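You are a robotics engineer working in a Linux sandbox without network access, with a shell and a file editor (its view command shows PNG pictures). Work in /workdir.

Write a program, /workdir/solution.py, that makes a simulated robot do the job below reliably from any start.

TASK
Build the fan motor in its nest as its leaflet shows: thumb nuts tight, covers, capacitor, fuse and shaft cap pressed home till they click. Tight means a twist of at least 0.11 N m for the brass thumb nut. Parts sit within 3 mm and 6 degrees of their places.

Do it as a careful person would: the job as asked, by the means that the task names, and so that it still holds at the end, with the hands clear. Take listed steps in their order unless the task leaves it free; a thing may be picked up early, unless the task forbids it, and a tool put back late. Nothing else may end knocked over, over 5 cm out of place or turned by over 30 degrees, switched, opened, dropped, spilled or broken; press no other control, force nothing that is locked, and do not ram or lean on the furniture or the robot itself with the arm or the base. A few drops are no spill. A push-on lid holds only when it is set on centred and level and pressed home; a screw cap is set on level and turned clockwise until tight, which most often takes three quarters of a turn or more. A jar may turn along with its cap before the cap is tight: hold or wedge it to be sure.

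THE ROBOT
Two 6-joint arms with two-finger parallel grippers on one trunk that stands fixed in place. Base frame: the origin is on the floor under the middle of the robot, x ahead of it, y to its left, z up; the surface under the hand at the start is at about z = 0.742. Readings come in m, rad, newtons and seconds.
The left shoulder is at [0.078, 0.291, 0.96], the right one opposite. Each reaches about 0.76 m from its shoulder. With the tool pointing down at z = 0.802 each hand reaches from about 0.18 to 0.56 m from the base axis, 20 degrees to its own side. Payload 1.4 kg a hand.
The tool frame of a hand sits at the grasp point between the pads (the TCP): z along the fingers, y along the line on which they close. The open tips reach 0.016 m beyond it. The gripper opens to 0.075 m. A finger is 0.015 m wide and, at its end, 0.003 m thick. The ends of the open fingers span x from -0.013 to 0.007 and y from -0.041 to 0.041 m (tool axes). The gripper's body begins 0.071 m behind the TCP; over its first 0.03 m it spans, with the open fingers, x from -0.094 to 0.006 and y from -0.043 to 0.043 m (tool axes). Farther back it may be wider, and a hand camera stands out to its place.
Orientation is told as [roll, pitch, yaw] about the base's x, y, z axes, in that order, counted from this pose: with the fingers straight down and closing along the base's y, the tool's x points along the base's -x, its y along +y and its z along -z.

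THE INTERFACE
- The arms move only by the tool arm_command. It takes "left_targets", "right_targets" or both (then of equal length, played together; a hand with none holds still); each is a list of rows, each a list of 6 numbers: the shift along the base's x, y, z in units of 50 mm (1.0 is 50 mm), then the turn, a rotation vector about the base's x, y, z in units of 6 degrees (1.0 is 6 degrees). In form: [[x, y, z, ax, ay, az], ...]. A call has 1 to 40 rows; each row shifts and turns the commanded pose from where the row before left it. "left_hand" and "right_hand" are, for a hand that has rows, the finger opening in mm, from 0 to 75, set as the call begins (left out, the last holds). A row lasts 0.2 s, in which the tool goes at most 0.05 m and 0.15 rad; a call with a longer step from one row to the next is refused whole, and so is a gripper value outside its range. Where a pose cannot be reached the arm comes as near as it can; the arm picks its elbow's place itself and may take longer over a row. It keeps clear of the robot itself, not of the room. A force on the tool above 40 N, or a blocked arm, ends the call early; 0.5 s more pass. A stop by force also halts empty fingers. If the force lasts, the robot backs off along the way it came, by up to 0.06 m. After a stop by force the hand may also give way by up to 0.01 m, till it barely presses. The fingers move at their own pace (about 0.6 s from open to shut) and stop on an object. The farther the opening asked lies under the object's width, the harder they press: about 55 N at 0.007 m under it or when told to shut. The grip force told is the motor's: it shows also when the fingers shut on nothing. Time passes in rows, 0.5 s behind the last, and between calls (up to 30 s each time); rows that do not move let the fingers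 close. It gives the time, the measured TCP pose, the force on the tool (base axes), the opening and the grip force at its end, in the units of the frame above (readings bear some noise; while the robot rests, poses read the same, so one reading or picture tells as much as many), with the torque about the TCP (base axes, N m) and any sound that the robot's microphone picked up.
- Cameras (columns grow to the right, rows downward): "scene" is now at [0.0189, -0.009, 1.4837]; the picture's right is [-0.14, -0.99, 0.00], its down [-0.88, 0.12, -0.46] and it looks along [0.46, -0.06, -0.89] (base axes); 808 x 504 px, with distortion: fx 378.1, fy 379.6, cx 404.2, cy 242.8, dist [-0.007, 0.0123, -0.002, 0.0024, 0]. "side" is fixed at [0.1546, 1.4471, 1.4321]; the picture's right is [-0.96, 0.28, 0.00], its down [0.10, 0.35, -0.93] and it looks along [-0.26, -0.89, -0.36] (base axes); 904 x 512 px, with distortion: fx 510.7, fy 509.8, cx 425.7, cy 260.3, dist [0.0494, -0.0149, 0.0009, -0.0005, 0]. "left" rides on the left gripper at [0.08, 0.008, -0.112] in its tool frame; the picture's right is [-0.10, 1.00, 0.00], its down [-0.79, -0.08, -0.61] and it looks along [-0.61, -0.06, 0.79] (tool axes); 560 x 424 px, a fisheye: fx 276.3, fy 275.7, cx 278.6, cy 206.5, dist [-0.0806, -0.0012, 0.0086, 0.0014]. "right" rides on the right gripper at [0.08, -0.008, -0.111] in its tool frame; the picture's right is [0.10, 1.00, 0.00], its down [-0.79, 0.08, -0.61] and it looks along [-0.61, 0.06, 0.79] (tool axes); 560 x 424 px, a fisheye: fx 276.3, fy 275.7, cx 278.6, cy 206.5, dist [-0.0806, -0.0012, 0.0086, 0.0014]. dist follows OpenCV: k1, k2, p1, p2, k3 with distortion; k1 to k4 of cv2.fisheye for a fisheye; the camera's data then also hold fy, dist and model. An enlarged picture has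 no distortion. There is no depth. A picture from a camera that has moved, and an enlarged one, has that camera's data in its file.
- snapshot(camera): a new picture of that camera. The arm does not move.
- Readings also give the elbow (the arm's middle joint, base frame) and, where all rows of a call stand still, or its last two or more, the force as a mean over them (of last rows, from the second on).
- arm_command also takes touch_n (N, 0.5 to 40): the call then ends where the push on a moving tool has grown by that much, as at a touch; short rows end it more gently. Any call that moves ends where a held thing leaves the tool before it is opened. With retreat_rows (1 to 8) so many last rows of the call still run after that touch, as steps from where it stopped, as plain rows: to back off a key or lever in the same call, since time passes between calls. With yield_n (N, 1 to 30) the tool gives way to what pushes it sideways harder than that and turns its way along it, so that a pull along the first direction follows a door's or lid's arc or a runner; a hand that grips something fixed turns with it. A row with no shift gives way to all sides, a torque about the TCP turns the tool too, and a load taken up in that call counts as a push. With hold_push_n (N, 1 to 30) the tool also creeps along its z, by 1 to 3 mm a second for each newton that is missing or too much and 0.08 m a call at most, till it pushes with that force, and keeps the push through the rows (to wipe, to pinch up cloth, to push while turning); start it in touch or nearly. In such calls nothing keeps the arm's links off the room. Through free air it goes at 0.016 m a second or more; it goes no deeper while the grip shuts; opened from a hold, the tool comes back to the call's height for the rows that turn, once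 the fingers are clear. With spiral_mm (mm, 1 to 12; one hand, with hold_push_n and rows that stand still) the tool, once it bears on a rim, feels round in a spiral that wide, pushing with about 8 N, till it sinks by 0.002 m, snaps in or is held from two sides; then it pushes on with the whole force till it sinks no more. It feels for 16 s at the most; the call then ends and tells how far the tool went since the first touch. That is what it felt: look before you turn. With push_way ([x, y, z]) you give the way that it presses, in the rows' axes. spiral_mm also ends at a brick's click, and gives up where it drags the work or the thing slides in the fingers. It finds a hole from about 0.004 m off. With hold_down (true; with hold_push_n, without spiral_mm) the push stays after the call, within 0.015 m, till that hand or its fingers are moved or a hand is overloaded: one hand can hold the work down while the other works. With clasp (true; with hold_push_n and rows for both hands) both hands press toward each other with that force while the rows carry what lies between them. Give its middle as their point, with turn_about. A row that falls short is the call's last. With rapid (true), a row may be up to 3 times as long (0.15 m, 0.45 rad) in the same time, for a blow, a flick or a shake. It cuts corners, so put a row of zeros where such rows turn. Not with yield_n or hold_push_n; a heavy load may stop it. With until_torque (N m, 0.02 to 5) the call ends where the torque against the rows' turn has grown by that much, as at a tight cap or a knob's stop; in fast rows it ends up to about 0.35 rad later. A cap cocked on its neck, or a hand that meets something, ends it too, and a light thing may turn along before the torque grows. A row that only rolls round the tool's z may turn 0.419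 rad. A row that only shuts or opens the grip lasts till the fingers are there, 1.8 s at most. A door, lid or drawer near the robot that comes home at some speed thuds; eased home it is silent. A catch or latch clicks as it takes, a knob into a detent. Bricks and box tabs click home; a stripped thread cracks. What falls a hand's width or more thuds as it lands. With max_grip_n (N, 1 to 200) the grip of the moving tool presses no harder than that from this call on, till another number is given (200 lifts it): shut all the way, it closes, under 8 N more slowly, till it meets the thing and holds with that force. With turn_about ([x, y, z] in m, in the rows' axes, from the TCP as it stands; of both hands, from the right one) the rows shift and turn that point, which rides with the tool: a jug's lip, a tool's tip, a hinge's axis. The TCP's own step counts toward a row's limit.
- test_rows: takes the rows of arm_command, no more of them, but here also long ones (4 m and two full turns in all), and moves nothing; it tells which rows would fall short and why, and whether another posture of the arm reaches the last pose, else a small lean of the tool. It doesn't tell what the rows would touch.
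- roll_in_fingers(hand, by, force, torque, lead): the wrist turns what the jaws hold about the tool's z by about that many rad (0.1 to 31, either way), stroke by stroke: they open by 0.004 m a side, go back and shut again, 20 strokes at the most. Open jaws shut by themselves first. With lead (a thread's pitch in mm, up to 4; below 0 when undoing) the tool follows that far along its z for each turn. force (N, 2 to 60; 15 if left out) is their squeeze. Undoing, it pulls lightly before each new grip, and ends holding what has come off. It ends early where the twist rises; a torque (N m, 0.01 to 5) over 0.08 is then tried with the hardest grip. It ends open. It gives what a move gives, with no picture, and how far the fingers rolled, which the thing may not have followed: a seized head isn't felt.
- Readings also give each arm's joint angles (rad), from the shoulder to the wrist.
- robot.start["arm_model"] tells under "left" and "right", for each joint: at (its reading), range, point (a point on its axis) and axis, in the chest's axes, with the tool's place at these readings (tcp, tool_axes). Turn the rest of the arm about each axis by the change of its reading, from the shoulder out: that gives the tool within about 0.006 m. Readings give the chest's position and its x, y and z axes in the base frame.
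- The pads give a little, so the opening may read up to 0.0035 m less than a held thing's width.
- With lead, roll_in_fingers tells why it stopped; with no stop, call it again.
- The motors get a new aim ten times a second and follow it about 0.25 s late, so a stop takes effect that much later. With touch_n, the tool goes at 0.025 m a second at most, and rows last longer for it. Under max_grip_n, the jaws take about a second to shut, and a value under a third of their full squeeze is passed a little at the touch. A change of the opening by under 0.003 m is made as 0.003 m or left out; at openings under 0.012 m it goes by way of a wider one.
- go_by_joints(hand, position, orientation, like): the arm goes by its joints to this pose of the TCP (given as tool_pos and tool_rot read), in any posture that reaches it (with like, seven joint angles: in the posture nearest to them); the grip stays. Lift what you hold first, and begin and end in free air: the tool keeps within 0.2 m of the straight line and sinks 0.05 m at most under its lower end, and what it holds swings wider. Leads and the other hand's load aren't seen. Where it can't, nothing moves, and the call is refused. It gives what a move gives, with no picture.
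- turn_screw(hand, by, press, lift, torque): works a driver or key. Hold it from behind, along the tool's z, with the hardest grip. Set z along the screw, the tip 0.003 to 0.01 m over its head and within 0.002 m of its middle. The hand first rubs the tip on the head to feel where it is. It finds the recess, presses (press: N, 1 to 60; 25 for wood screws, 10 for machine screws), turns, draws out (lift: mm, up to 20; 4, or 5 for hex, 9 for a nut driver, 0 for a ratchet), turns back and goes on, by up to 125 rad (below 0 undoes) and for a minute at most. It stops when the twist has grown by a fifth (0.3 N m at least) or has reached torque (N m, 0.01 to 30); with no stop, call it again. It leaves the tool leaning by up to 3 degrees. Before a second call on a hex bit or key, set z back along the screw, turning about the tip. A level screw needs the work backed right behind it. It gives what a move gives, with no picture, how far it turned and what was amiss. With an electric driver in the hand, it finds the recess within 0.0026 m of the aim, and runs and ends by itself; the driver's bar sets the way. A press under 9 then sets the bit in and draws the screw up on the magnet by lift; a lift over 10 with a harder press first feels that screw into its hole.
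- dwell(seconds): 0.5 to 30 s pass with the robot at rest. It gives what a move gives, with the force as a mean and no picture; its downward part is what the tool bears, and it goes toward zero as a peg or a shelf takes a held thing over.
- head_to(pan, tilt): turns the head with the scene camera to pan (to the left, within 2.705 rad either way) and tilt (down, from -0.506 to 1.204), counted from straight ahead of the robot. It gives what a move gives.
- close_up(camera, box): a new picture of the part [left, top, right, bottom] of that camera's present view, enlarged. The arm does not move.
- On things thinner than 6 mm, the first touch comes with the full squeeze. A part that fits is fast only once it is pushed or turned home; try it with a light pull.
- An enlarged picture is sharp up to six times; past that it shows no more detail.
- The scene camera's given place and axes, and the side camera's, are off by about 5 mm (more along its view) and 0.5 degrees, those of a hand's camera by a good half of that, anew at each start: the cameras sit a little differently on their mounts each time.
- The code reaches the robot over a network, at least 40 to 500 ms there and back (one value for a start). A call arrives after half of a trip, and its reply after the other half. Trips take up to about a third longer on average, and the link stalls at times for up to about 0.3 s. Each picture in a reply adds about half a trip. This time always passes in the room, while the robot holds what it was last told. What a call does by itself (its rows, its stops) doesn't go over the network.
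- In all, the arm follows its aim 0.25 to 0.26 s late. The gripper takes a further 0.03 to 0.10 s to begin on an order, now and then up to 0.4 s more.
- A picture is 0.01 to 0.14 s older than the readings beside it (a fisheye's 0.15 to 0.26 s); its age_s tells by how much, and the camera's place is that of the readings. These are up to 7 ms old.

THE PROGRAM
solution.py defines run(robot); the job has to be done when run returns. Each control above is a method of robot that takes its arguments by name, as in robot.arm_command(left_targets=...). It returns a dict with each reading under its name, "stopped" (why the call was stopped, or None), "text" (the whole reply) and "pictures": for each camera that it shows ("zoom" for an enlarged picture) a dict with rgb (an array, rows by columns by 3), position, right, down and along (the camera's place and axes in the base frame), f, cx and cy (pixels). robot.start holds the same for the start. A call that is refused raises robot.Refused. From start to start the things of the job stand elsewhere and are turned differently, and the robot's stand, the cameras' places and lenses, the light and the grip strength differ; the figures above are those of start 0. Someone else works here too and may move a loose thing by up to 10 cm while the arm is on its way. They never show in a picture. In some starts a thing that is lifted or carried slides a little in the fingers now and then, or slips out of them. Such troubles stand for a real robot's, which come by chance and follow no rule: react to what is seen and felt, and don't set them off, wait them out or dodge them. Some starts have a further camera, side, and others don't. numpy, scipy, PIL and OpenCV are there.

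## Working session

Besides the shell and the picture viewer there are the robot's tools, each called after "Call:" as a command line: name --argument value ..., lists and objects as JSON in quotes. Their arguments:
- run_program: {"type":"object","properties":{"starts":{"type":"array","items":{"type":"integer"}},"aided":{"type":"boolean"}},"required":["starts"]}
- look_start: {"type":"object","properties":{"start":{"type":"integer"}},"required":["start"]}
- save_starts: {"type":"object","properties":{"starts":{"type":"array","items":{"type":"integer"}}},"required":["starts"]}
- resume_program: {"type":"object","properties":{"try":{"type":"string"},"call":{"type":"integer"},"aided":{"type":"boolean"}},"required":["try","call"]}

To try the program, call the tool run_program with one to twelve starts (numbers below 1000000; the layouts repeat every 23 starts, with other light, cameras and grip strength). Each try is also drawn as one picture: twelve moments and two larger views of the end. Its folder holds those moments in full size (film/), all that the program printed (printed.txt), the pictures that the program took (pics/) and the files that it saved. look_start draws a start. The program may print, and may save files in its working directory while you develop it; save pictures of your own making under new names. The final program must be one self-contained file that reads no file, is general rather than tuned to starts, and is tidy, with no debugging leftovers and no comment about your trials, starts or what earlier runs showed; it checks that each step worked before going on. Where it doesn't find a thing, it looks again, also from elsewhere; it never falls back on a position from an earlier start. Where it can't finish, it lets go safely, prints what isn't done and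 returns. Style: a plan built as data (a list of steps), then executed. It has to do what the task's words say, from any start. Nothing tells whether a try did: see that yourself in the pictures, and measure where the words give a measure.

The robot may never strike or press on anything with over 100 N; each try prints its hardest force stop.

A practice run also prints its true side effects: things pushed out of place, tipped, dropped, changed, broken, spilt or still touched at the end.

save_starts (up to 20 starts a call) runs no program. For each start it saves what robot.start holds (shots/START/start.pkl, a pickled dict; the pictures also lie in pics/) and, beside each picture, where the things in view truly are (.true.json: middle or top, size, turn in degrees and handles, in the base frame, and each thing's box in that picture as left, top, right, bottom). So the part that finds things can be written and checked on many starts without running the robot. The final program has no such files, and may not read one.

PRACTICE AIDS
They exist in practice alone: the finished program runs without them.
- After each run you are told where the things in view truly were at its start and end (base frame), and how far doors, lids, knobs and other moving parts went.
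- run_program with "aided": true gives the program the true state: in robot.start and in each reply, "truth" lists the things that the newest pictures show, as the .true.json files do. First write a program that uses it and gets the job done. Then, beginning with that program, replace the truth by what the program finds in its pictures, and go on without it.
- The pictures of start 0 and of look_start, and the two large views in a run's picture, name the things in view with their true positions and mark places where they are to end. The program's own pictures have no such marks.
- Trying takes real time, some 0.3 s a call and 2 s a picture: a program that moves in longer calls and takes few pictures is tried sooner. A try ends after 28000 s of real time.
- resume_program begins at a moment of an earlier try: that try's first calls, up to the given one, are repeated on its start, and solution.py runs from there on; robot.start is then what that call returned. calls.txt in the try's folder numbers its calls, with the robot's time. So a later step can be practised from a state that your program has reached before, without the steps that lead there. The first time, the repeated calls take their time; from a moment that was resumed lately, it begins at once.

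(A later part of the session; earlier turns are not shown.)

```bash
cd /workdir; cat src/40_belief.py src/45_arm.py src/50_hand.py
```

```text
# ---------------------------------------------------------------- what is known, and how well

class Belief:
    """One Gaussian over named values: poses (which vary by a twist) and plain vectors."""

    def __init__(self):
        self.values, self.slots, self.cov = {}, {}, np.zeros((0, 0))

    def __getitem__(self, name):
        return self.values[name]

    def set(self, name, value, cov):
        if name not in self.slots:
            self.slots[name] = len(self.cov) + np.arange(len(cov))
            self.cov = np.pad(self.cov, (0, len(cov)))
        slot = self.slots[name]
        self.cov[slot] = self.cov[:, slot] = 0
        self.cov[np.ix_(slot, slot)] = cov
        self.values[name] = value

    def loosen(self, name, cov):
        self.cov[np.ix_(self.slots[name], self.slots[name])] += cov

    def fade(self, name, keep, size):
        """Lets a vector drift anew about zero, by up to `size`, keeping a share of what it was."""
        slot = self.slots[name]
        self.values[name] = self.values[name] * keep
        self.cov[slot] *= keep[:, None]
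        self.cov[:, slot] *= keep
        self.loosen(name, np.diag(size ** 2 * (1 - keep ** 2)))

    @staticmethod
    def nudged(value, step):
        return value + step if value.ndim == 1 else motion(step, value[:3, 3]) @ value

    def rates(self, names, measure):
        """How the vector that `measure` gives changes with the named values."""
        base = measure()
        rates = np.zeros((len(base), len(self.cov)))
        for name in names:
            value, slot = self.values[name], self.slots[name]
            for k, step in zip(slot, np.eye(len(slot)) * 1e-5):
                self.values[name] = self.nudged(value, step)
                rates[:, k] = (measure() - base) / 1e-5
            self.values[name] = value
        return rates

    def absorb(self, rates, prior, mean, gain):
        """Takes in a measurement whose information is `gain` and that drew a quantity to `mean`."""
        link = self.cov @ rates.T
        step = link @ np.linalg.solve(prior, mean)
        self.cov -= link @ gain @ np.linalg.solve(np.eye(len(prior)) + prior @ gain, link.T)
        self.cov = (self.cov + self.cov.T) / 2
        for name, slot in self.slots.items():
            self.values[name] = self.nudged(self.values[name], step[slot])


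# ---------------------------------------------------------------- an arm

class Arm:
    """An arm's joints, from the base to the wrist's roll, and its commands."""

    LINKS = [(2, (0.02, 0, 0)), (1, (0, 0, 0.264)), (1, (0.245, 0, 0.06)), (1, (0.074, 0, 0)),
             (2, (0, 0, 0)), (0, (0.1662, 0, -0.044))]
    TOOL = spin(1, np.pi / 2)
    LOW = np.array([-1.9, -0.7, -1.17, -1.53, -1.53, -2.05])
    HIGH = np.array([1.9, 2.0, 1.47, 1.53, 1.53, 2.05])
    STIFFNESS = np.array([80, 80, 80, 10, 10, 10.0])

    def __init__(self, robot, side):
        self.robot, self.side = robot, side
        self.sign = 1 if side == "left" else -1
        self.base = np.array([0.06, 0.3 * self.sign, 0.9604])
        self.rest = np.array([1.35 * self.sign, -0.03, 0.21, 1.39, 0, 0])
        self.sounds = ""
        self.read(robot.start)
        self.aim, self.sent = self.q, self.reading

    def read(self, reply):
        turn = Rotation.from_euler("xyz", reply[self.side + "_tool_rot"]).as_matrix() @ DOWN
        self.reading = pose(reply[self.side + "_tool_pos"], turn)
        self.q = self.solve(self.reading)
        self.wrench = np.r_[reply[self.side + "_ft_force"], reply[self.side + "_torque"]]
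        self.width, self.squeeze = reply[self.side + "_gripper_width"], reply[self.side + "_grasp_force"]
        self.sounds += "".join(line for line in reply.get("text", "").splitlines() if line.startswith("heard"))
        self.reply = reply

    def chain(self, q):
        """The places and axes of the joints, the TCP's place last, and the tool's pose."""
        turn, places, axes = np.eye(3), [np.broadcast_to(self.base, q.shape[:-1] + (3,))], []
        for k, (axis, link) in enumerate(self.LINKS):
            turn = turn @ spin(axis, q[..., k])
            axes.append(turn[..., axis])
            places.append(places[-1] + turn @ link)
        tool = np.broadcast_to(np.eye(4), q.shape[:-1] + (4, 4)).copy()
        tool[..., :3, :3], tool[..., :3, 3] = turn @ self.TOOL, places[-1]
        return np.stack(places, -2), np.stack(axes, -2), tool

    def tool(self, q):
        return self.chain(q)[2]

    def solve(self, tool, least_bend=0.0):
        """The joints for tool poses; out of reach, the elbow comes out as straight as it may be."""
        turn = tool[..., :3, :3] @ self.TOOL.T
        wrist = tool[..., :3, 3] - turn @ self.LINKS[5][1] - self.base
        yaw = np.arctan2(wrist[..., 1], wrist[..., 0])
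        turn = spin(2, -yaw) @ turn
        pitch = np.arctan2(-turn[..., 2, 0], turn[..., 0, 0])
        out = np.hypot(wrist[..., 0], wrist[..., 1]) - 0.02 - 0.074 * np.cos(pitch)
        up = wrist[..., 2] + 0.074 * np.sin(pitch)
        upper, fore = 0.264, np.hypot(0.245, 0.06)
        bend = np.arccos(np.clip((out ** 2 + up ** 2 - upper ** 2 - fore ** 2) / (2 * upper * fore), -1, 1))
        bend = np.maximum(bend, least_bend)
        shoulder = np.arctan2(out, up) - np.arctan2(fore * np.sin(bend), upper + fore * np.cos(bend))
        elbow = bend - np.arctan2(0.245, 0.06)
        return np.stack([yaw, shoulder, elbow, pitch - shoulder - elbow, np.arcsin(np.clip(turn[..., 1, 0], -1, 1)),
                         np.arctan2(-turn[..., 1, 2], turn[..., 1, 1])], -1)

    def slack(self, q):
        """How far the joints are from their nearest limit."""
        return np.minimum(q - self.LOW, self.HIGH - q).min(-1)

    def jacobian(self, q, point=(0, 0, 0)):
        places, axes, tool = self.chain(q)
        return np.c_[np.cross(axes, carry(tool, np.array(point)) - places[:-1]), axes].T

    def forcing(self, q, force, point, torque=(0, 0, 0)):
        """What to add to the joints' aim so that a point of the tool pushes with a force."""
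        return self.jacobian(q, point).T @ np.r_[force, torque] / self.STIFFNESS

    def rows(self, aims):
        """Rows of arm_command through these joint aims, with more put in where a step is too long."""
        rows = []
        for aim in aims:
            for count in itertools.count(1):
                poses = np.r_[[self.sent], self.tool(np.linspace(self.aim, aim, count + 1)[1:])]
                shifts = np.diff(poses[:, :3, 3], axis=0)
                turns = vector_of(poses[1:, :3, :3] @ poses[:-1, :3, :3].transpose(0, 2, 1))
                if np.linalg.norm(shifts, axis=1).max() < 0.047 and np.linalg.norm(turns, axis=1).max() < 0.145:
                    break
            rows += np.c_[shifts / 0.05, turns / (6 * DEG)].tolist()
            self.aim, self.sent = aim, poses[-1]
        return rows

    def follow(self, path, opening=None, **options):
        """Runs through joint places, a row each at least; returns why it was stopped, if it was."""
        rows = self.rows(np.clip(path, self.LOW - [0, 0.3, 0.1, 0, 0, 0], self.HIGH))
        if opening is not None:
            options[self.side + "_hand"] = float(np.clip(opening / MM, 0, 75))
        for k in range(0, len(rows), 40):
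            try:
                self.read(self.robot.arm_command(**{self.side + "_targets": rows[k:k + 40]}, **options))
            except self.robot.Refused as refusal:
                self.anchor()
                raise Trouble(f"a move was refused: {refusal}") from refusal
            if stopped := self.reply["stopped"]:
                self.anchor()
                return stopped
        return None

    def anchor(self):
        """Makes the present pose the commanded one, which a stop leaves known only roughly."""
        self.aim, self.sent = self.q, self.reading
        with contextlib.suppress(self.robot.Refused):
            self.read(self.robot.go_by_joints(hand=self.side, position=self.reply[self.side + "_tool_pos"],
                                              orientation=self.reply[self.side + "_tool_rot"],
                                              like=self.reply[self.side + "_joint angles"]))


# ---------------------------------------------------------------- a hand: an arm with its errors and its camera

class Hand(Arm):
    """Moves and looks in the table's true frame, by what is believed of the arm's errors."""

    FRICTION = np.array([6, 14, -10, 10, 10, 10]) * 1e-3
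    DRAG = np.array([4.5, 12, 8, 8, 7, 6]) * 1e-3
    SHAKE = np.array([1.5, 1.5, -1.3, -1.3, 1.1, 1.1, -0.9, -0.9, 0.7, 0.7, -0.5, -0.5, 0, 0, 0])
    PLAY = np.array([2, 2.5, 2.5, 2, 1.2, 1]) * 1e-3
    WANDER = np.array([3, 6, 8, 6, 4, 4]) * 1e-3
    CENTRE = np.array([0.5, 0, TABLE_Z])

    def __init__(self, robot, side, belief):
        super().__init__(robot, side)
        self.belief = belief
        first = robot.start["pictures"][side]
        self.lens = {key: first[key] for key in ("f", "cx", "cy", "dist")}
        self.offsets, self.wander, self.play, self.mount = ((side, n) for n in ("offsets", "wander", "play", "mount"))
        self.errors = ["stand", self.offsets, self.wander, self.play, self.mount]
        belief.set(self.offsets, np.zeros(6), np.diag(np.array([0.025, 0.025, 0.04, 0.06, 0.04, 0.05]) ** 2))
        belief.set(self.wander, np.zeros(6), np.diag(self.WANDER ** 2))
        belief.set(self.play, np.zeros(6), np.diag(self.PLAY ** 2))
        belief.set(self.mount, inverse(self.reading) @ camera_of(first), spread(3, 0.4))
        self.trim, self.burden = np.zeros(6), None
        self.calibrated = False

    def error(self):
        return self.belief[self.offsets] + self.belief[self.wander] + self.belief[self.play]

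    def true(self, q=None):
        """The tool's true pose at these joint readings, or now."""
        return motion(self.belief["stand"], self.CENTRE) @ self.tool((self.q if q is None else q) + self.error())

    def joints(self, tools):
        """The joint readings at which the tool truly has these poses."""
        error = self.error()
        least_bend = np.arctan2(0.245, 0.06) + self.LOW[2] + error[2]
        return self.solve(inverse(motion(self.belief["stand"], self.CENTRE)) @ tools, max(least_bend, 0.1)) - error

    def reaches(self, tools, margin=0.06):
        q = self.joints(tools)
        return (self.slack(q) > margin) & (q[..., 2] + self.error()[2] > self.LOW[2])

    def camera(self):
        return self.true() @ self.belief[self.mount]

    def picture(self, points, margin):
        """An enlarged view of some points and of a margin (m) round them."""
        local = carry(inverse(self.camera()), points)
        angle = np.minimum(np.arctan2(np.linalg.norm(local[:, :2], axis=1), local[:, 2]), 1.2)
        radius = self.lens["f"] * angle * (1 + self.lens["dist"][0] * angle ** 2)
        pixels = np.array([self.lens["cx"], self.lens["cy"]]) + unit(local[:, :2]) * radius[:, None]
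        pixels = np.clip(pixels, (70, 10), (490, 330))
        half = np.ptp(pixels, axis=0).max() / 2 + self.lens["f"] * margin / np.linalg.norm(local, axis=1).min()
        half = np.clip(half, 45, 165)
        middle = np.clip((pixels.min(0) + pixels.max(0)) / 2, half, (560 - half, 424 - half))
        box = np.r_[middle - half, middle + half].tolist()
        return View(self.robot.close_up(camera=self.side, box=box)["pictures"]["zoom"], self.camera(), spread((0, 0, 2), 0.7))

    def bias(self, q):
        """What the aim must differ from the joints for the arm to carry itself and its load."""
        return self.trim + (self.forcing(q, UP * self.burden[0], self.burden[1]) if self.burden else 0)

    def send(self, aims, opening=None, **options):
        """Runs through joint aims, and lets the belief forget what the move has changed."""
        before, swing = self.q, np.ptp(np.r_[[self.q], aims], axis=0)
        stopped = self.follow(aims, opening, **options)
        travel = np.maximum(np.abs(self.q - before), swing - 2 * np.abs(self.FRICTION))
        for name, size, keep in ((self.play, self.PLAY, np.exp(-travel / 0.008)),
                                 (self.wander, self.WANDER, np.full(6, np.exp(-np.linalg.norm(self.q - before) / 1.5)))):
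            self.belief.fade(name, keep, size)
        return stopped

    def move(self, path, opening=None, **options):
        return self.send([q + self.bias(q) for q in path], opening, **options)

    def line(self, goal, step, start=None):
        """Joint places along a straight way of the tool."""
        start = self.true() if start is None else start
        twist = twist_of(goal @ inverse(start), start[:3, 3])
        count = int(max(np.linalg.norm(twist[:3]) / step, np.linalg.norm(twist[3:]) / 0.1)) + 1
        return self.joints(np.array([motion(twist * (k + 1) / count, start[:3, 3]) @ start for k in range(count)]))

    def settle(self, path, opening=None, shake=SHAKE):
        """Runs a path in free air and ends with fading shakes, which take the joints through their friction."""
        if stopped := self.move([*path, *(path[-1] + np.outer(shake, self.FRICTION))], opening):
            raise Trouble(stopped)
        miss = path[-1] - self.q
        self.trim += miss * np.clip(np.abs(miss / self.FRICTION).max() / 2, 0.3, 0.8)

    def glide(self, tool, step=4 * MM):
        """Goes slowly and straight, with a light tremor so that the joints do not trail."""
        path = self.line(tool, step)
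        return self.move([*(path + 0.8 * np.outer(np.resize([1, 1, -1, -1], len(path)), self.FRICTION)), path[-1]])

    def rub(self, tool, point, force, radius, lead=()):
        """Touches down at a pose and bears on it, shaking and circling ever less, so that a held part feels about."""
        share = np.linspace(0, 1, len(self.SHAKE))
        circle = spin(2, 16 * share + self.reply["time_s"])[:, :, 0] * radius * np.interp(share, (0, 0.2, 0.85), (0, 1, 0))[:, None]
        path = self.joints(np.array([moved(tool, shift) for shift in circle]))
        self.move([*lead, *(q + self.forcing(q, -UP * force * min(1, 4 * part), point) + shake * self.FRICTION
                            for q, part, shake in zip(path, share, self.SHAKE))])

    def push(self, tool, point, forces):
        """Aims at a pose and pushes a point of the tool straight down on top of that, a row for each force."""
        q = self.joints(tool)
        return self.move([q + self.forcing(q, -UP * force, point) for force in forces])

    def home_in(self, point, place, within):
        for _ in range(3):
            miss = place - carry(self.true(), point)
            if np.linalg.norm(miss) < within or np.linalg.norm(self.wrench[:3]) > 5:
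                break
            self.nudge(point, miss)

    def nudge(self, point, shift):
        """Shifts a point of the tool a little by shoulder and wrist alone, while friction holds the rest."""
        joints = [1, 3, 4]
        rates = self.jacobian(self.q + self.error(), point)[:3, joints]
        step = np.zeros(6)
        step[joints] = np.linalg.solve(rates.T @ rates + 0.015 ** 2 * np.eye(3), rates.T @ shift)
        centre, way = self.q + self.bias(self.q), np.sign(step)
        lead = np.maximum((self.aim - centre) * way, self.DRAG)
        aim = np.where(np.abs(step) > 1e-3, centre + way * lead + step, self.aim)
        self.send([(self.aim + aim) / 2, aim])

    def grip(self, opening):
        self.send([self.aim] * 2, opening)

    def clicked(self):
        return "snap" in self.sounds or "click" in self.sounds
```

```bash
cd /workdir; cat src/55_bench.py
```

```text
# ---------------------------------------------------------------- the bench: where things are

@dataclass(eq=False)
class Thing:
    name: str
    kind: Kind
    holder: object = None
    lost: bool = True
    built: bool = False
    clicked: bool = False
    hidden: bool = False        # whether only a hand's camera has found it
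    strain: object = None       # how the fingers squash it
    fitting: object = None      # how it was set in
    home: object = None         # where it was first taken from


class Bench:
    """The nest, the things round it and the hands. The nest, as first seen, fixes the frame."""

    ON_TABLE = spread((3, 3, 0.3), (0.4, 0.4, 3))
    IN_HAND = spread((1.5, 0.4, 1.5), (1, 3, 1))
    SWINGS = np.radians([0, 6, -6, 12, -12, 20, -20, 30, -30, 42, -42, 55, -55, 70, -70, 90, -90])

    def __init__(self, robot, names):
        self.robot, self.belief = robot, Belief()
        self.belief.set("stand", np.zeros(6), spread((7, 7, 1), (0.1, 0.1, 0.8)))
        self.hands = [Hand(robot, side, self.belief) for side in ("left", "right")]
        self.nest, self.stand = Thing("nest", NEST, built=True), Thing("stand", KINDS["stand"])
        self.things = [self.nest, *(Thing(name, KINDS[name]) for name in names), self.stand]
        self.built = [self.nest]
        self.frame = robot.start["pictures"]["scene"]["rgb"].shape[1::-1]
        self.leaflet = self.clutter = self.free = self.unseen = self.view = None
        self.doubts, self.shunned = [], []

    def pose(self, thing):
        return thing.holder.true() @ self.belief[thing] if thing.holder else self.belief[thing]

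    def put(self, thing, T, cov, holder=None):
        self.belief.set(thing, T, cov)
        thing.holder, thing.lost, thing.strain = holder, False, np.eye(4)

    def present(self, but=()):
        return [thing for thing in self.things if not thing.lost and thing not in but]

    def loose(self, but=()):
        return [thing for thing in self.present([*but, self.stand]) if not thing.built]

    def nearest_loose(self, name):
        return min((thing for thing in self.present() if thing.name == name and not thing.built), default=None,
                   key=lambda thing: np.linalg.norm((self.pose(thing) - self.pose(self.nest))[:3, 3]))

    def reach(self, places):
        """How far places are, over the table, from the nearer arm's base."""
        return np.min([np.linalg.norm((places - hand.base)[..., :2], axis=-1) for hand in self.hands], 0)

    def last_built(self, name):
        return [thing for thing in self.built if thing.name == name][-1]

    def perched(self, thing):
        """Whether a thing is known to sit on the work, where the head camera does not look for it."""
        return not thing.lost and carry(self.pose(thing), thing.kind.corners)[:, 2].min() > TABLE_Z + 8 * MM

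    def bodies(self, things):
        return [(thing.kind.solids, self.pose(thing) @ thing.strain) for thing in things]

    # ------------------------------------------------------------ looking from the head

    def overview(self):
        """The table as the head camera sees it, stitched from four enlarged pictures."""
        boxes = [np.array([u, v, u + 1 / 3, v + 1 / 3]) * (self.frame * 2) for u in (0.17, 0.497) for v in (0.2, 0.525)]
        picture, whites = stitch([self.robot.close_up(camera="scene", box=box.tolist())["pictures"]["zoom"] for box in boxes])
        return Survey(View(picture, camera_of(picture)), whites)

    def survey(self):
        """Finds the nest if it is not known yet, and every loose thing anew."""
        survey = self.overview()
        if self.nest.lost:
            found = survey.find([NEST], [], survey.seen)
            if not found:
                raise Trouble("the nest is not in sight")
            T = found[0].pose
            self.put(self.nest, NEST.resting(T[:3, 3], heading(T[:3, 0]), STANDING), spread(0.01, 0.001))
            self.leaflet = survey.leaflet(found[0].pose)
        for thing in self.things:
            thing.lost |= not (thing.built or thing.holder or thing.hidden or self.perched(thing))
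        self.search(survey, doubts=self.doubts)
        self.chart(survey)

    def fixed(self):
        return [([LEAFLET], self.leaflet), ([SHELF], np.eye(4))]

    def search(self, survey, in_front=(), doubts=()):
        """Looks for the lost things on the table round the nest; gives those that were found."""
        area, found = np.linalg.norm(survey.cells - self.pose(self.nest)[:3, 3], axis=-1) < 0.45, []
        for thorough in (False, True):
            lost = [thing for thing in self.things if thing.lost]
            known = [*self.bodies(self.present()), *self.fixed(), *in_front]
            for one in survey.find([thing.kind for thing in lost], known, area, doubts, thorough):
                found.append(next(thing for thing in lost if thing.lost and thing.kind is one.kind))
                self.put(found[-1], one.pose, self.ON_TABLE)
        return found

    def chart(self, survey):
        """Notes the free mat, and as clutter whatever else stands on it."""
        view = survey.view
        mat = survey.blur(survey.mat, 2 * MM) > 0.35
        hull = cv2.convexHull(cv2.findNonZero(cv2.erode(np.uint8(mat), np.ones((15, 15)))))
        table = cv2.fillConvexPoly(np.zeros(mat.shape, np.uint8), hull, 1) > 0
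        known = cv2.dilate(survey.flatten(view.silhouette(self.bodies(self.present()))), np.ones((11, 11))) > 0
        hidden = cv2.dilate(survey.flatten(view.silhouette(self.fixed())), np.ones((11, 11))) > 0
        bare = np.maximum(survey.mat, survey.likeness(survey.flat, WOOD))
        clutter = (survey.blur(bare, 2 * MM) < 0.25) & table & survey.seen & ~known & ~hidden
        clutter &= np.linalg.norm(survey.cells - self.pose(self.nest)[:3, 3], axis=-1) < 0.55
        cells = survey.cells[::3, ::3][clutter[::3, ::3]]
        heights = np.clip(survey.blur(clutter, 12 * MM)[::3, ::3][clutter[::3, ::3]] * 0.1, 0.015, 0.055)
        self.clutter = np.vstack([cells + np.outer(heights * share, UP) for share in (0.5, 1)])
        room = cv2.distanceTransform(np.uint8(table & ~clutter & ~hidden & survey.seen), cv2.DIST_L2, 5) * survey.CELL
        self.unseen = survey.cells[::5, ::5][((known | hidden) & table | clutter)[::5, ::5]]
        even = cv2.erode(np.uint8(mat | known), np.ones((15, 15))) > 0
        self.free = np.c_[survey.cells[::5, ::5][even[::5, ::5]], room[::5, ::5][even[::5, ::5]]]

    # ------------------------------------------------------------ looking from a hand

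    def group(self, thing):
        """The thing; the nest comes with the square parts that are built onto it."""
        return [one for one in self.present() if one.built and one.kind.turns] if thing is self.nest else [thing]

    def in_the_way(self, hand, view, thing):
        """The bodies that could hide a part of the thing."""
        def cone(one):
            ray = carry(self.pose(one), one.kind.middle) - view.eye
            return ray, np.arcsin(min(1, one.kind.radius / np.linalg.norm(ray)))

        ray, width = cone(thing)
        near = [one for one in self.present(self.group(thing)) if angle_between(cone(one)[0], ray) < cone(one)[1] + width]
        return self.bodies(near) + [(gripper(hand.width)[:3], hand.true())]

    def match(self, hand, view, thing):
        """Fits a thing to a hand's picture; also gives how its pose there hangs on the belief, and its spread."""
        view.camera, T = hand.camera(), self.pose(thing)
        about = carry(T, thing.kind.middle)
        rates = self.belief.rates([*hand.errors, thing], lambda: twist_of(
            view.camera @ inverse(hand.camera()) @ self.pose(thing) @ inverse(T), about))
        prior = rates @ self.belief.cov @ rates.T + spread(0.1, 0.1)
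        reach = 3 * np.sqrt(np.linalg.eigvalsh(prior[:3, :3])[-1])
        search = reach if reach * view.f / np.linalg.norm(about - view.eye) > 14 else 0
        return view.fit(self.bodies(self.group(thing)), self.in_the_way(hand, view, thing), about, prior, search), rates, prior

    def study(self, hand, view, thing, need=0.5):
        """Lets the belief learn from a hand's picture of a thing; gives the share of its edges that are there, if enough are."""
        fit, rates, prior = self.match(hand, view, thing)
        if fit.support < need:
            return 0.0
        ray = np.r_[fit.about - view.eye, 0, 0, 0] * 0.08 * MM / thing.kind.bulk.half.max()
        blur = np.eye(6) + fit.gain @ (spread(0.08, 0.1) + np.outer(ray, ray))
        gain = np.linalg.solve(blur, fit.gain)
        mean = twist_of(fit.motion, fit.about)
        mean = prior @ np.linalg.solve(np.eye(6) + gain @ prior, np.linalg.solve(blur, (np.linalg.inv(prior) + fit.gain) @ mean))
        self.belief.absorb(rates, prior, mean, gain)
        return fit.support

    def look(self, hand, thing, doubt=None, margin=10 * MM):
        """Takes a picture of a thing and studies it; if it does not fit as expected, once more with `doubt` added to its pose."""
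        view = self.view = hand.picture(carry(self.pose(thing), thing.kind.corners), margin)
        seen = self.study(hand, view, thing)
        if not seen and doubt is not None:
            self.belief.loosen(thing, doubt)
            seen = self.study(hand, view, thing)
        return seen

    def recognise(self, hand, thing):
        """Looks at a thing on the table; tells whether it rests as was believed, and puts the belief right if not."""
        kind, seen = thing.kind, self.look(hand, thing, self.ON_TABLE * 4, 22 * MM)
        view, believed = self.view, self.pose(thing)
        T, middle = believed, carry(believed, kind.bulk.middle)
        if seen < 0.75:
            taken = np.array([carry(self.pose(other), other.kind.bulk.middle) for other in self.present([thing])])
            fits = view.resting_fits(kind, view.project(middle), self.in_the_way(hand, view, thing), kind.attitudes, 22 * MM)
            support, rival = max((fit for fit in fits if np.linalg.norm(carry(fit[1], kind.bulk.middle) - taken, axis=1).min() > 12 * MM),
                                 key=lambda fit: fit[0], default=(0, T))
            if support > max(seen + 0.08, 0.6) and (not seen or kind.attitude(rival) != kind.attitude(T)):
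                T = rival
            elif not seen:
                self.doubts.append((kind, middle))
                thing.hidden = False
                raise Trouble(f"the {thing.name} is not where it was")
        if kind.marks:
            T = view.right_way_round(kind, T, 0.6 * (T is believed))
        if T is not believed:
            self.put(thing, T, self.ON_TABLE)
        return T is believed

    def check_hold(self, hand, thing, points=()):
        """Sees how a thing sits in the fingers, also if it has swung about between them; some points are to be in the picture too."""
        kind, tool, seen = thing.kind, hand.true(), 0.0
        if hand.width > min(kind.jaws) * MM / 2:
            view = self.view = hand.picture(np.vstack([carry(self.pose(thing), kind.corners), *points]), 10 * MM)
            seen = self.study(hand, view, thing, 0.38)
            if seen < 0.78:
                axes, others, rivals = np.kron(np.eye(2), tool[:3, :3]), self.in_the_way(hand, view, thing), []
                for swing in self.SWINGS[:None if seen < 0.5 else 11]:
                    T = tool @ motion(np.r_[0, 0, 0, 0, swing, 0], PAD) @ self.belief[thing]
                    fit = view.fit([(kind.solids, T @ thing.strain)], others, carry(T, kind.middle),
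                                   axes @ spread((4, 0.7, 4), (1, 5, 1)) @ axes.T, 12 * MM)
                    rivals.append((fit.support, inverse(tool) @ fit.motion @ T))
                support, rival = max(rivals, key=lambda one: one[0])
                if support > max(seen + 0.1, 0.6):
                    self.belief.set(thing, rival, self.IN_HAND * 4)
                    seen = self.study(hand, view, thing, 0.38)
        if not seen:
            raise Trouble(f"the {thing.name} is not in the fingers")

    def orient(self, hand):
        """Finds where the hand truly is, by the nest."""
        if not self.look(hand, self.nest):
            self.belief.loosen(hand.wander, np.diag((2 * hand.WANDER) ** 2))
            if not self.look(hand, self.nest):
                raise Trouble("the hand's camera does not find the nest")

    def aim_camera(self, hand):
        """Finds how the camera sits on the hand, by the open fingers."""
        T = hand.true()
        view = hand.picture(carry(T, np.vstack([wire.corners for wire in OPEN_FINGERS])), 10 * MM)
        rates = self.belief.rates([hand.mount], lambda: twist_of(view.camera @ inverse(hand.camera()), T[:3, 3]))
        prior = rates @ self.belief.cov @ rates.T + spread(0.1, 0.05)
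        fit = view.fit([(OPEN_FINGERS, T)], [], T[:3, 3], prior, 10 * MM)
        if fit.support > 0.7:
            self.belief.absorb(rates, prior, twist_of(fit.motion, T[:3, 3]), fit.gain)
        return fit.support > 0.7

    # ------------------------------------------------------------ room

    def cloud(self, thing):
        """Points on a thing, each with the distance that a hand must keep from it."""
        points = carry(self.pose(thing), thing.kind.skin)
        return np.c_[points, np.full(len(points), 0 if thing.built else 2 * MM)]

    def obstacles(self, but=()):
        """Such points on everything that a hand must keep off."""
        room = (carry(self.leaflet, LEAFLET_FACE), 6 * MM), (SHELF_EDGE, 10 * MM), (self.clutter, 3 * MM)
        return np.vstack([*(self.cloud(thing) for thing in self.present(but) if not thing.holder),
                          *(np.c_[points, np.full(len(points), keep)] for points, keep in room)])


def clearance(solids, T, obstacles, enough=0.03):
    """How far some solids at a pose are from the table and the obstacles, up to `enough`."""
    gap = enough
    for solid in solids:
        corners = carry(T, solid.corners)
        low, high = corners.min(0) - enough - 0.015, corners.max(0) + enough + 0.015
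        near = obstacles[obstacles[:, 2] > low[2]]
        near = near[(near[:, 0] > low[0]) & (near[:, 0] < high[0]) & (near[:, 1] > low[1]) & (near[:, 1] < high[1])]
        gaps = solid.distance((near[:, :3] - T[:3, 3]) @ T[:3, :3]) - near[:, 3]
        gap = min(gap, corners[:, 2].min() - TABLE_Z, gaps.min(initial=enough))
    return gap
```

```bash
cd /workdir; cat src/60_planner.py src/65_travel.py
```

```text
# ---------------------------------------------------------------- choosing grasps

SNUG = 0.7 * MM
AMPLE = np.array([0, 0, 0, 8 * MM])
ROOMS = (8, AMPLE), (24, AMPLE), (24, AMPLE / 3)


@dataclass
class Grasps:
    """Tool poses in a thing's frame. Those of one family hold it alike, by its symmetry."""
    tools: np.ndarray
    family: np.ndarray
    width: np.ndarray
    cost: np.ndarray
    rough: bool = False     # whether the hand may be rolled, and come nearer to its limits


@functools.lru_cache(None)
def grasps_of(kind):
    rows = []
    for step, lean, (rank, hold) in itertools.product(range(24), range(-33, 34), enumerate(kind.holds)):
        if kind.jaws[0] != kind.jaws[1] and step % 6:
            continue
        turn = spin(1, -lean * 4 * DEG) @ DOWN
        tips = (FINGERTIPS - PAD) @ turn.T
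        beyond = max(0, (tips[:, 0] * np.sign(lean)).max() - kind.bulk.half[step // 6 % 2] + 2.5 * MM)
        place = np.array([-np.sign(lean) * beyond, 0, hold * MM - tips[:, 2].min()]) - turn @ PAD
        family = (step % (24 // kind.turns if kind.turns else 1) * 67 + lean + 33) * len(kind.holds) + rank
        rows.append((pose(turn=spin(2, step * 15 * DEG)) @ pose(place, turn), family,
                     kind.jaws[1 - step // 6 % 2] * MM, 0.4 * rank))
    if kind.lies:
        lying = kind.resting(np.zeros(3), 0, LYING)
        for k, (yaw, lean) in enumerate(itertools.product((90, 270), range(-42, 55, 8))):
            tool, width = reaching_down(kind, lying, yaw, lean, 0)
            rows.append((tool, family + 1 + k, width, 0.5))
    return Grasps(*(np.array(column) for column in zip(*rows)))


def reaching_down(kind, T, yaw, lean, roll):
    """A tool pose in a resting thing's frame that has its bulk between the fingertips, and the width there."""
    turn = spin(2, yaw * DEG) @ spin(1, -lean * DEG) @ DOWN @ spin(2, roll * DEG)
    width = np.ptp(carry(T, kind.bulk.corners) @ turn[:, 1])
    middle = carry(T, kind.bulk.middle)
    floor = middle[2] + 7 * MM if kind is KINDS["rotor"] else TABLE_Z + 2.5 * MM
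    rise = floor - ((FINGERTIPS - PAD) @ turn[2]).min() + abs(turn[2, 1]) * (width / 2 + 5 * MM) - middle[2]
    slope = unit(UP - turn[:, 1] * turn[2, 1])
    return inverse(T) @ pose(middle + slope * rise / slope[2] - turn @ PAD, turn), width


@functools.lru_cache(None)
def rough_grasps(kind, attitude):
    """Grasps from any side, also askew, that are good enough to shift a small thing."""
    T, rows = kind.resting(np.zeros(3), 0, attitude), []
    rolls = (0, 8, -8, 16, -16, 25, -25, 35, -35)
    for yaw, lean, roll, short in (*itertools.product(range(0, 360, 15), range(-42, 63, 4), rolls, [0]),
                                   *itertools.product(range(0, 360, 6), range(46, 67, 2), rolls, [4])):
        tool, width = reaching_down(kind, T, yaw, lean, roll)
        askew = abs(np.sin(2 * yaw * DEG)) * (attitude == LYING)
        rows.append((tool @ pose(-UP * short * MM), len(rows), width, 12 * abs((T @ tool)[2, 1]) + 2 * askew + 0.6 * short))
    return Grasps(*(np.array(column) for column in zip(*rows)), rough=True)


class Station:
    """A resting pose of a thing, and for one hand the cost of each grasp there.

    The costs are first those of reach and posture; room for the hand is checked only when asked.
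    """

    def __init__(self, hand, kind, T, grasps, rise, spare, obstacles, cost=0.0):
        self.hand, self.kind, self.pose, self.grasps = hand, kind, T, grasps
        self.rise, self.spare, self.obstacles = rise, spare, obstacles
        tools = T @ grasps.tools
        rolls = grasps.rough or kind is KINDS["rotor"] and abs(T[2, 2]) < 0.7
        flattest = 0.05 if grasps.rough or kind is KINDS["rotor"] else -0.15
        self.index = np.nonzero((tools[:, 2, 2] < flattest) & (tools[:, 2, 0] < 0.72 + 0.1 * grasps.rough)
                                & (np.abs(tools[:, 2, 1]) < 0.2 + rolls))[0]
        self.tools = tools[self.index]
        lean = np.arccos(np.clip(-self.tools[:, 2, :3] @ spin(1, 12 * DEG)[:, 2], -1, 1))
        lowest = (self.tools[:, 2, :3] @ np.vstack([s.corners for s in gripper(0.02)]).T).min(1) + self.tools[:, 2, 3]
        ends = np.array([self.tools, pose(UP * rise) @ self.tools])
        joints = hand.joints(ends)
        self.cost = ((cost + grasps.cost)[self.index] + (lean / (35 * DEG)) ** 2 + 0.1 * (joints[0, :, 4:] ** 2).sum(1)
                     + 2 * np.clip(1 - hand.slack(joints).min(0) / 0.35, 0, 1) ** 2)
        self.cost[~hand.reaches(ends, 0.03 if grasps.rough else 0.06).all(0) | (lowest < TABLE_Z)] = np.inf
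        self.checked = np.zeros(len(self.index), bool)
        self.tally()

    def tally(self):
        self.best = np.full(self.grasps.family.max() + 1, np.inf)
        np.minimum.at(self.best, self.grasps.family[self.index], self.cost)

    def choice(self, family):
        return np.argmin(np.where(self.grasps.family[self.index] == family, self.cost, np.inf))

    def opening(self, k):
        return min(0.075, self.grasps.width[self.index[k]] + self.spare)

    def check(self, k, least=SNUG):
        """Adds the cost of a tight spot to a grasp; tells whether that had been done before."""
        if self.checked[k]:
            return True
        own = carry(self.pose, self.kind.skin)
        obstacles = np.r_[self.obstacles, np.c_[own, np.zeros(len(own))]]
        gap = 0.01
        for rise in (0, self.rise):
            if gap > least:
                gap = min(gap, clearance(gripper(self.opening(k)), moved(self.tools[k], UP * rise), obstacles, 0.006))
        self.cost[k] += np.inf if gap <= least else (3 * max(0, 1 - gap / 0.004) ** 2
                                                     + 3 * (1 - clearance(HAND_BODY, self.tools[k], obstacles, 0.015) / 0.015) ** 2)
        self.checked[k] = True
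        self.tally()
        return False


@dataclass
class Carry:
    """One hand takes a thing by a grasp and sets it down, in the end with the tool at `tool`."""
    hand: Hand
    grasp: np.ndarray
    width: float
    opening: float
    goal: np.ndarray
    tool: np.ndarray
    final: bool
    cost: float
    rough: bool = False


def cheapest_carry(starts, goals, stops=(), most=1):
    """The first carry of the cheapest way from a start to a goal, in up to `most` carries by way of stops.

    Starts, goals and stops are lists of places, each a list of one Station for each hand.
    """
    places = [*starts, *stops, *goals]
    is_stop = np.array([0] * len(starts) + [1] * len(stops) + [0] * len(goals), bool)
    table = np.array([np.concatenate([station.best for station in place]) for place in places])
    families = len(places[0][0].best)
    while True:
        reached = np.r_[np.zeros(len(starts)), np.full(len(places) - len(starts), np.inf)]
        trail, ends = [], []
        for _ in range(most):
            taken = reached[:, None] + table
            source = taken.argmin(0)
            set_down = taken.min(0) + table + 2.5
            trail.append((source, set_down.argmin(1)))
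            ends.append(set_down.min(1)[-len(goals):])
            reached = np.where(is_stop, set_down.min(1), np.inf)
        count, goal = np.unravel_index(np.argmin(ends), np.shape(ends))
        cost = ends[count][goal]
        if not np.isfinite(cost):
            return None
        place, settled = len(places) - len(goals) + goal, True
        for source, column in trail[count::-1]:
            hand, family = divmod(column[place], families)
            pair = []
            for index in (place, source[column[place]]):
                station = places[index][hand]
                pair.append((station, station.choice(family)))
                settled &= station.check(pair[-1][1])
                table[index, hand * families:(hand + 1) * families] = station.best
            place = index
        if settled:
            (to, j), (start, i) = pair
            return Carry(start.hand, start.grasps.tools[start.index[i]], start.grasps.width[start.index[i]],
                         start.opening(i), to.pose, to.tools[j], count == 0, cost)


def easiest(stations, least=SNUG):
    """The station and the number of the cheapest grasp for which there is room, or None."""
    while stations:
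        best = min(stations, key=lambda station: station.best.min())
        if not np.isfinite(best.best.min()):
            break
        k = best.cost.argmin()
        if best.check(k, least):
            return best, k
    return None


def stations_at(bench, thing, obstacles, T, rise, spare, cost=0.0, rough=False):
    grasps = rough_grasps(thing.kind, thing.kind.attitude(T)) if rough else grasps_of(thing.kind)
    return [Station(hand, thing.kind, T, grasps, rise, spare, obstacles, cost) for hand in bench.hands]


def starts_of(bench, thing, obstacles, rough=False):
    """The places for taking a thing from where it is, with the fingers wide open or less so."""
    kind, T = thing.kind, bench.pose(thing)
    if kind.reversible and T[2, 2] < 0:
        T = bench.belief.values[thing] = T @ pose(UP * kind.height, spin(0, np.pi))
    if abs(T[2, 2]) < 0.7:
        roll = np.arctan2(-T[2, 1], -T[2, 0])
        period = 2 * np.pi / (kind.turns or 360)
        T = bench.belief.values[thing] = T @ pose(turn=spin(2, roll - wrap(roll, period)))
    return [stations_at(bench, thing, obstacles, T, 0.035, spare, cost, rough) for spare, cost in ((14 * MM, 0), (8 * MM, 1))]


def ends_of(bench, thing, obstacles, goals):
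    """The places for letting a thing go at its goals. Of one that was lying, the camera should see more than an end."""
    blind = 5 * thing.kind.lies * (np.abs(grasps_of(thing.kind).tools[:, 2, :3] @ SIGHT) > np.cos(20 * DEG))
    return [stations_at(bench, thing, obstacles, goal, rise, 7 * MM, cost + blind) for goal, rise, cost in goals]


def stops_of(bench, thing, obstacles, avoid=()):
    """Yields sets of places for setting a thing down on the mat: a few with ample room first, then more and tighter ones."""
    for count, keep in ROOMS:
        if rests := resting_places(bench, thing, bench.pose(thing)[2, 2] < 0.7, avoid, count):
            yield [stations_at(bench, thing, obstacles + keep, T, 0.035, 14 * MM) for T in rests]


def first(plans):
    return next(filter(None, plans), None)


def free_spots(bench, thing, count, avoid):
    """Roomy places on the mat, well apart and off some points, to set a thing down."""
    others = np.r_[bench.obstacles([thing])[::3, :3], np.reshape(avoid, (-1, 3)), np.reshape(bench.shunned, (-1, 3))]
    spots, room = bench.free[:, :3], bench.free[:, 3]
    room = np.minimum(room, cKDTree(others[:, :2]).query(spots[:, :2])[0])
    merit = np.minimum(room, 0.07) - 0.15 * np.abs(bench.reach(spots) - 0.38)
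    away = np.linalg.norm(spots - bench.pose(bench.nest)[:3, 3], axis=1)
    merit[(room < thing.kind.radius * 0.8 + 0.015) | (away > 0.36)] = -np.inf
    chosen = []
    while len(chosen) < count and np.isfinite(merit.max()):
        chosen.append(spots[merit.argmax()])
        merit[np.linalg.norm(spots - chosen[-1], axis=1) < (0.07 if count <= 8 else 0.04)] = -np.inf
    return chosen


def resting_places(bench, thing, lying, avoid=(), count=8):
    """Poses on the mat in which a thing can be set down; lying ones too if asked."""
    kind, places = thing.kind, []
    for spot in free_spots(bench, thing, count, avoid):
        if kind is not KINDS["rotor"]:
            yaws = np.arange(0, 2 * np.pi / kind.turns, 15 * DEG) if kind.turns > 1 else [heading(bench.pose(thing)[:3, 0])]
            places += [kind.resting(spot, yaw, STANDING) for yaw in yaws]
        if lying:
            places += [kind.resting(spot, yaw, LYING) for yaw in np.arange(0, 2 * np.pi, 20 * DEG)]
    return places


def plan_carry(bench, thing, goals):
    """How to begin bringing a thing to one of its goals: poses, each with the way down to it and a cost."""
    obstacles = bench.obstacles([thing])
    starts = starts_of(bench, thing, obstacles)
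    ends = ends_of(bench, thing, obstacles, goals)
    if not (easiest(sum(starts, [])) and easiest(sum(ends, []))):
        return None
    direct = cheapest_carry(starts, ends)
    if direct and direct.cost < 6:
        return direct
    return first(cheapest_carry(starts, ends, stops, 4) for stops in stops_of(bench, thing, obstacles)) or direct


def plan_aside(bench, thing, avoid=()):
    """How to bring a thing to a roomy place on the mat."""
    obstacles = bench.obstacles([thing])
    starts = starts_of(bench, thing, obstacles)
    return easiest(sum(starts, [])) and first(cheapest_carry(starts, stops) for stops in stops_of(bench, thing, obstacles, avoid))


def plan_rough(bench, thing, avoid, most):
    """How to bring a small thing to a roomy place on the mat by a grasp from any side."""
    obstacles, T = bench.obstacles([thing]), bench.pose(thing)
    found = thing.kind.radius < 0.03 and easiest(sum(starts_of(bench, thing, obstacles, True), []))
    if found and found[0].cost[found[1]] < most:
        start, i = found
        grasp, width = start.grasps.tools[start.index[i]], start.grasps.width[start.index[i]]
        middle, only = carry(T, thing.kind.middle), Grasps(grasp[None], np.zeros(1, int), np.full(1, width), np.zeros(1), True)
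        for count, keep in ROOMS:
            rests = [motion(np.r_[(spot - middle)[:2], 0, UP * yaw], middle) @ start.pose
                     for spot in free_spots(bench, thing, 2 * count, avoid) for yaw in np.radians(np.arange(-120, 121, 10))]
            if found := easiest([Station(start.hand, thing.kind, rest, only, 0.035, 8 * MM, obstacles + keep, 30 * bench.reach(rest[:3, 3]))
                                 for rest in rests]):
                return Carry(start.hand, grasp, width, start.opening(i), found[0].pose, found[0].tools[0], True, start.cost[i], True)
    return None


def hindrances(bench, thing, places, movable):
    """Those of some things that keep the hand from a thing's places, and points where the hand wants to be."""
    hemmed, alone = (easiest(sum(places(bench.obstacles(but)), [])) for but in ([thing], [thing, *movable]))
    if not alone or hemmed and hemmed[0].cost[hemmed[1]] < alone[0].cost[alone[1]] + 3:
        return [], ()
    station, k = alone
    solids, tool = gripper(station.opening(k)), station.tools[k]
    return ([one for one in movable if any(clearance(solids, moved(tool, UP * rise), bench.cloud(one), 0.01) <= SNUG for rise in (0, station.rise))],
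            np.vstack([carry(tool, solid.corners) for solid in solids]))


def plan_held(bench, thing, goals=()):
    """Where a thing can go as it now sits in the fingers: to one of its goals, or else onto the mat."""
    hand, kind, obstacles = thing.holder, thing.kind, bench.obstacles()
    count = kind.turns or 24
    tools = np.array([pose(turn=spin(2, 2 * np.pi * k / count)) for k in range(count)]) @ inverse(bench.belief[thing])
    grasps = Grasps(tools, np.zeros(count, int), np.full(count, hand.width + MM), np.zeros(count), True)
    mat = ((rest, 0.035, 3.0 * (rest[2, 2] < 0.7)) for rest in resting_places(bench, thing, True))
    for places, final in ((goals, True), (mat, False)):
        if found := easiest([Station(hand, kind, T, grasps, rise, 6 * MM, obstacles + AMPLE * (not final), cost) for T, rise, cost in places], -1.5 * MM):
            station, k = found
            return Carry(hand, tools[0], grasps.width[0], station.opening(k), station.tools[k] @ bench.belief[thing],
                         station.tools[k], final, station.cost[k])
    raise Trouble(f"there is no place to put the {thing.name}")


# ---------------------------------------------------------------- getting about

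def route(bench, hand, goal, opening):
    """Joint places from here to the goal's that keep the hand and its load off everything."""
    solids = gripper(max(opening or 0, hand.width))
    solids += [Hull(carry(bench.belief[thing], thing.kind.corners) / MM) for thing in bench.things if thing.holder is hand]
    obstacles = bench.obstacles()
    ends = [hand.true(), hand.true(goal)]
    room = 0.025 if hand.calibrated else 0.05
    gaps = [clearance(solids, T, obstacles, room) for T in ends]

    def by_way_of(height, back):
        vias = [moved(T, UP * max(height - T[2, 3], 0) + back * unit((hand.base - T[:3, 3]) * [1, 1, 0])) for T in ends]
        knots = [hand.q, *np.clip(hand.joints(np.array(vias)), hand.LOW + 0.05, hand.HIGH - 0.05), goal]
        return np.vstack([np.linspace(a, b, int(np.abs(b - a).max() / 0.01) + 2)[1:] for a, b in zip(knots, knots[1:])])

    def paced(path):
        """The path in steps that are short near its ends, and how far each lies from the ends."""
        tools = hand.true(np.r_[[hand.q], path])
        turns = np.linalg.norm(vector_of(tools[1:, :3, :3] @ tools[:-1, :3, :3].transpose(0, 2, 1)), axis=1)
        way = np.cumsum(np.maximum(np.linalg.norm(np.diff(tools[:, :3, 3], axis=0), axis=1), 0.3 * turns))
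        pace = np.clip(0.008 + 0.4 * np.minimum(way, way[-1] - way), 0, 0.037)
        rows = np.cumsum(np.diff(way, prepend=0) / pace)
        picks = np.searchsorted(rows, np.linspace(0, rows[-1], int(rows[-1]) + 2)[1:]).clip(0, len(path) - 1)
        return path[picks], np.c_[way, way[-1] - way][picks]

    lowest = min(T[2, 3] for T in ends)
    paths = [paced(by_way_of(lowest + rise, back)) for rise in np.arange(0, 0.25, 0.03) for back in (0, 0.04, 0.1)]
    best = np.inf, None
    for path, away in sorted(paths, key=lambda one: len(one[0])):
        harm = 0
        for T, need in zip(hand.true(path), np.minimum((gaps + 0.25 * away).min(1) - 2 * MM, room)):
            harm += max(0, need - clearance(solids, T, obstacles, room)) ** 2
            if harm > best[0]:
                break
        if harm < best[0]:
            best = harm, path
        if harm == 0:
            break
    return best[1]


def travel(bench, hand, tool, opening=None):
    """Takes the hand through free air to a pose, with the other hand out of the way."""
    if not hand.reaches(tool, -0.03):
        raise Trouble("a place is out of reach")
    for other in bench.hands:
        if other is not hand:
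            park(bench, other)
    hand.settle(route(bench, hand, hand.joints(tool), opening), opening)


def park(bench, hand):
    if np.abs(hand.q - hand.rest).max() > 0.1:
        hand.move(route(bench, hand, hand.rest, None))


def vantage(bench, hand, point, distance, swivel, pitch):
    """A free tool pose from which the hand's camera looks at a point, as near as can be to the one described."""
    radial, mount = heading(point - hand.base), hand.belief[hand.mount]
    tries = np.array(list(itertools.product(np.arange(0, 0.2, 0.03), np.arange(-1.2, 1.3, 0.2), np.arange(-0.7, 1.5, 0.1))))
    tries = tries[np.argsort(np.abs(tries - [0, swivel, pitch]) @ [8, 1, 1])]
    turns = spin(2, radial + tries[:, 1]) @ spin(1, -tries[:, 2]) @ DOWN
    tools = np.tile(np.eye(4), (len(tries), 1, 1))
    tools[:, :3, :3] = turns
    tools[:, :3, 3] = point - turns @ mount[:3, 3] - turns @ mount[:3, 2] * (distance + tries[:, :1])
    obstacles, room = bench.obstacles(), 0.025 if hand.calibrated else 0.055
    for tool in tools[hand.reaches(tools, 0.1)]:
        if clearance(gripper(0.05), tool, obstacles, room) >= room:
            return tool
    raise Trouble("the hand finds no place to look from")


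def calibrate(bench, hand):
    """Learns the arm's errors from a few views of the nest."""
    hand.settle([hand.rest], 75 * MM)
    bench.aim_camera(hand)
    for view in ((0.32, 0, 0), (0.27, -0.9, 0.4), (0.27, 0.9, 0.2)):
        travel(bench, hand, vantage(bench, hand, bench.pose(bench.nest)[:3, 3], *view), 50 * MM)
        bench.orient(hand)
        hand.calibrated = True
```

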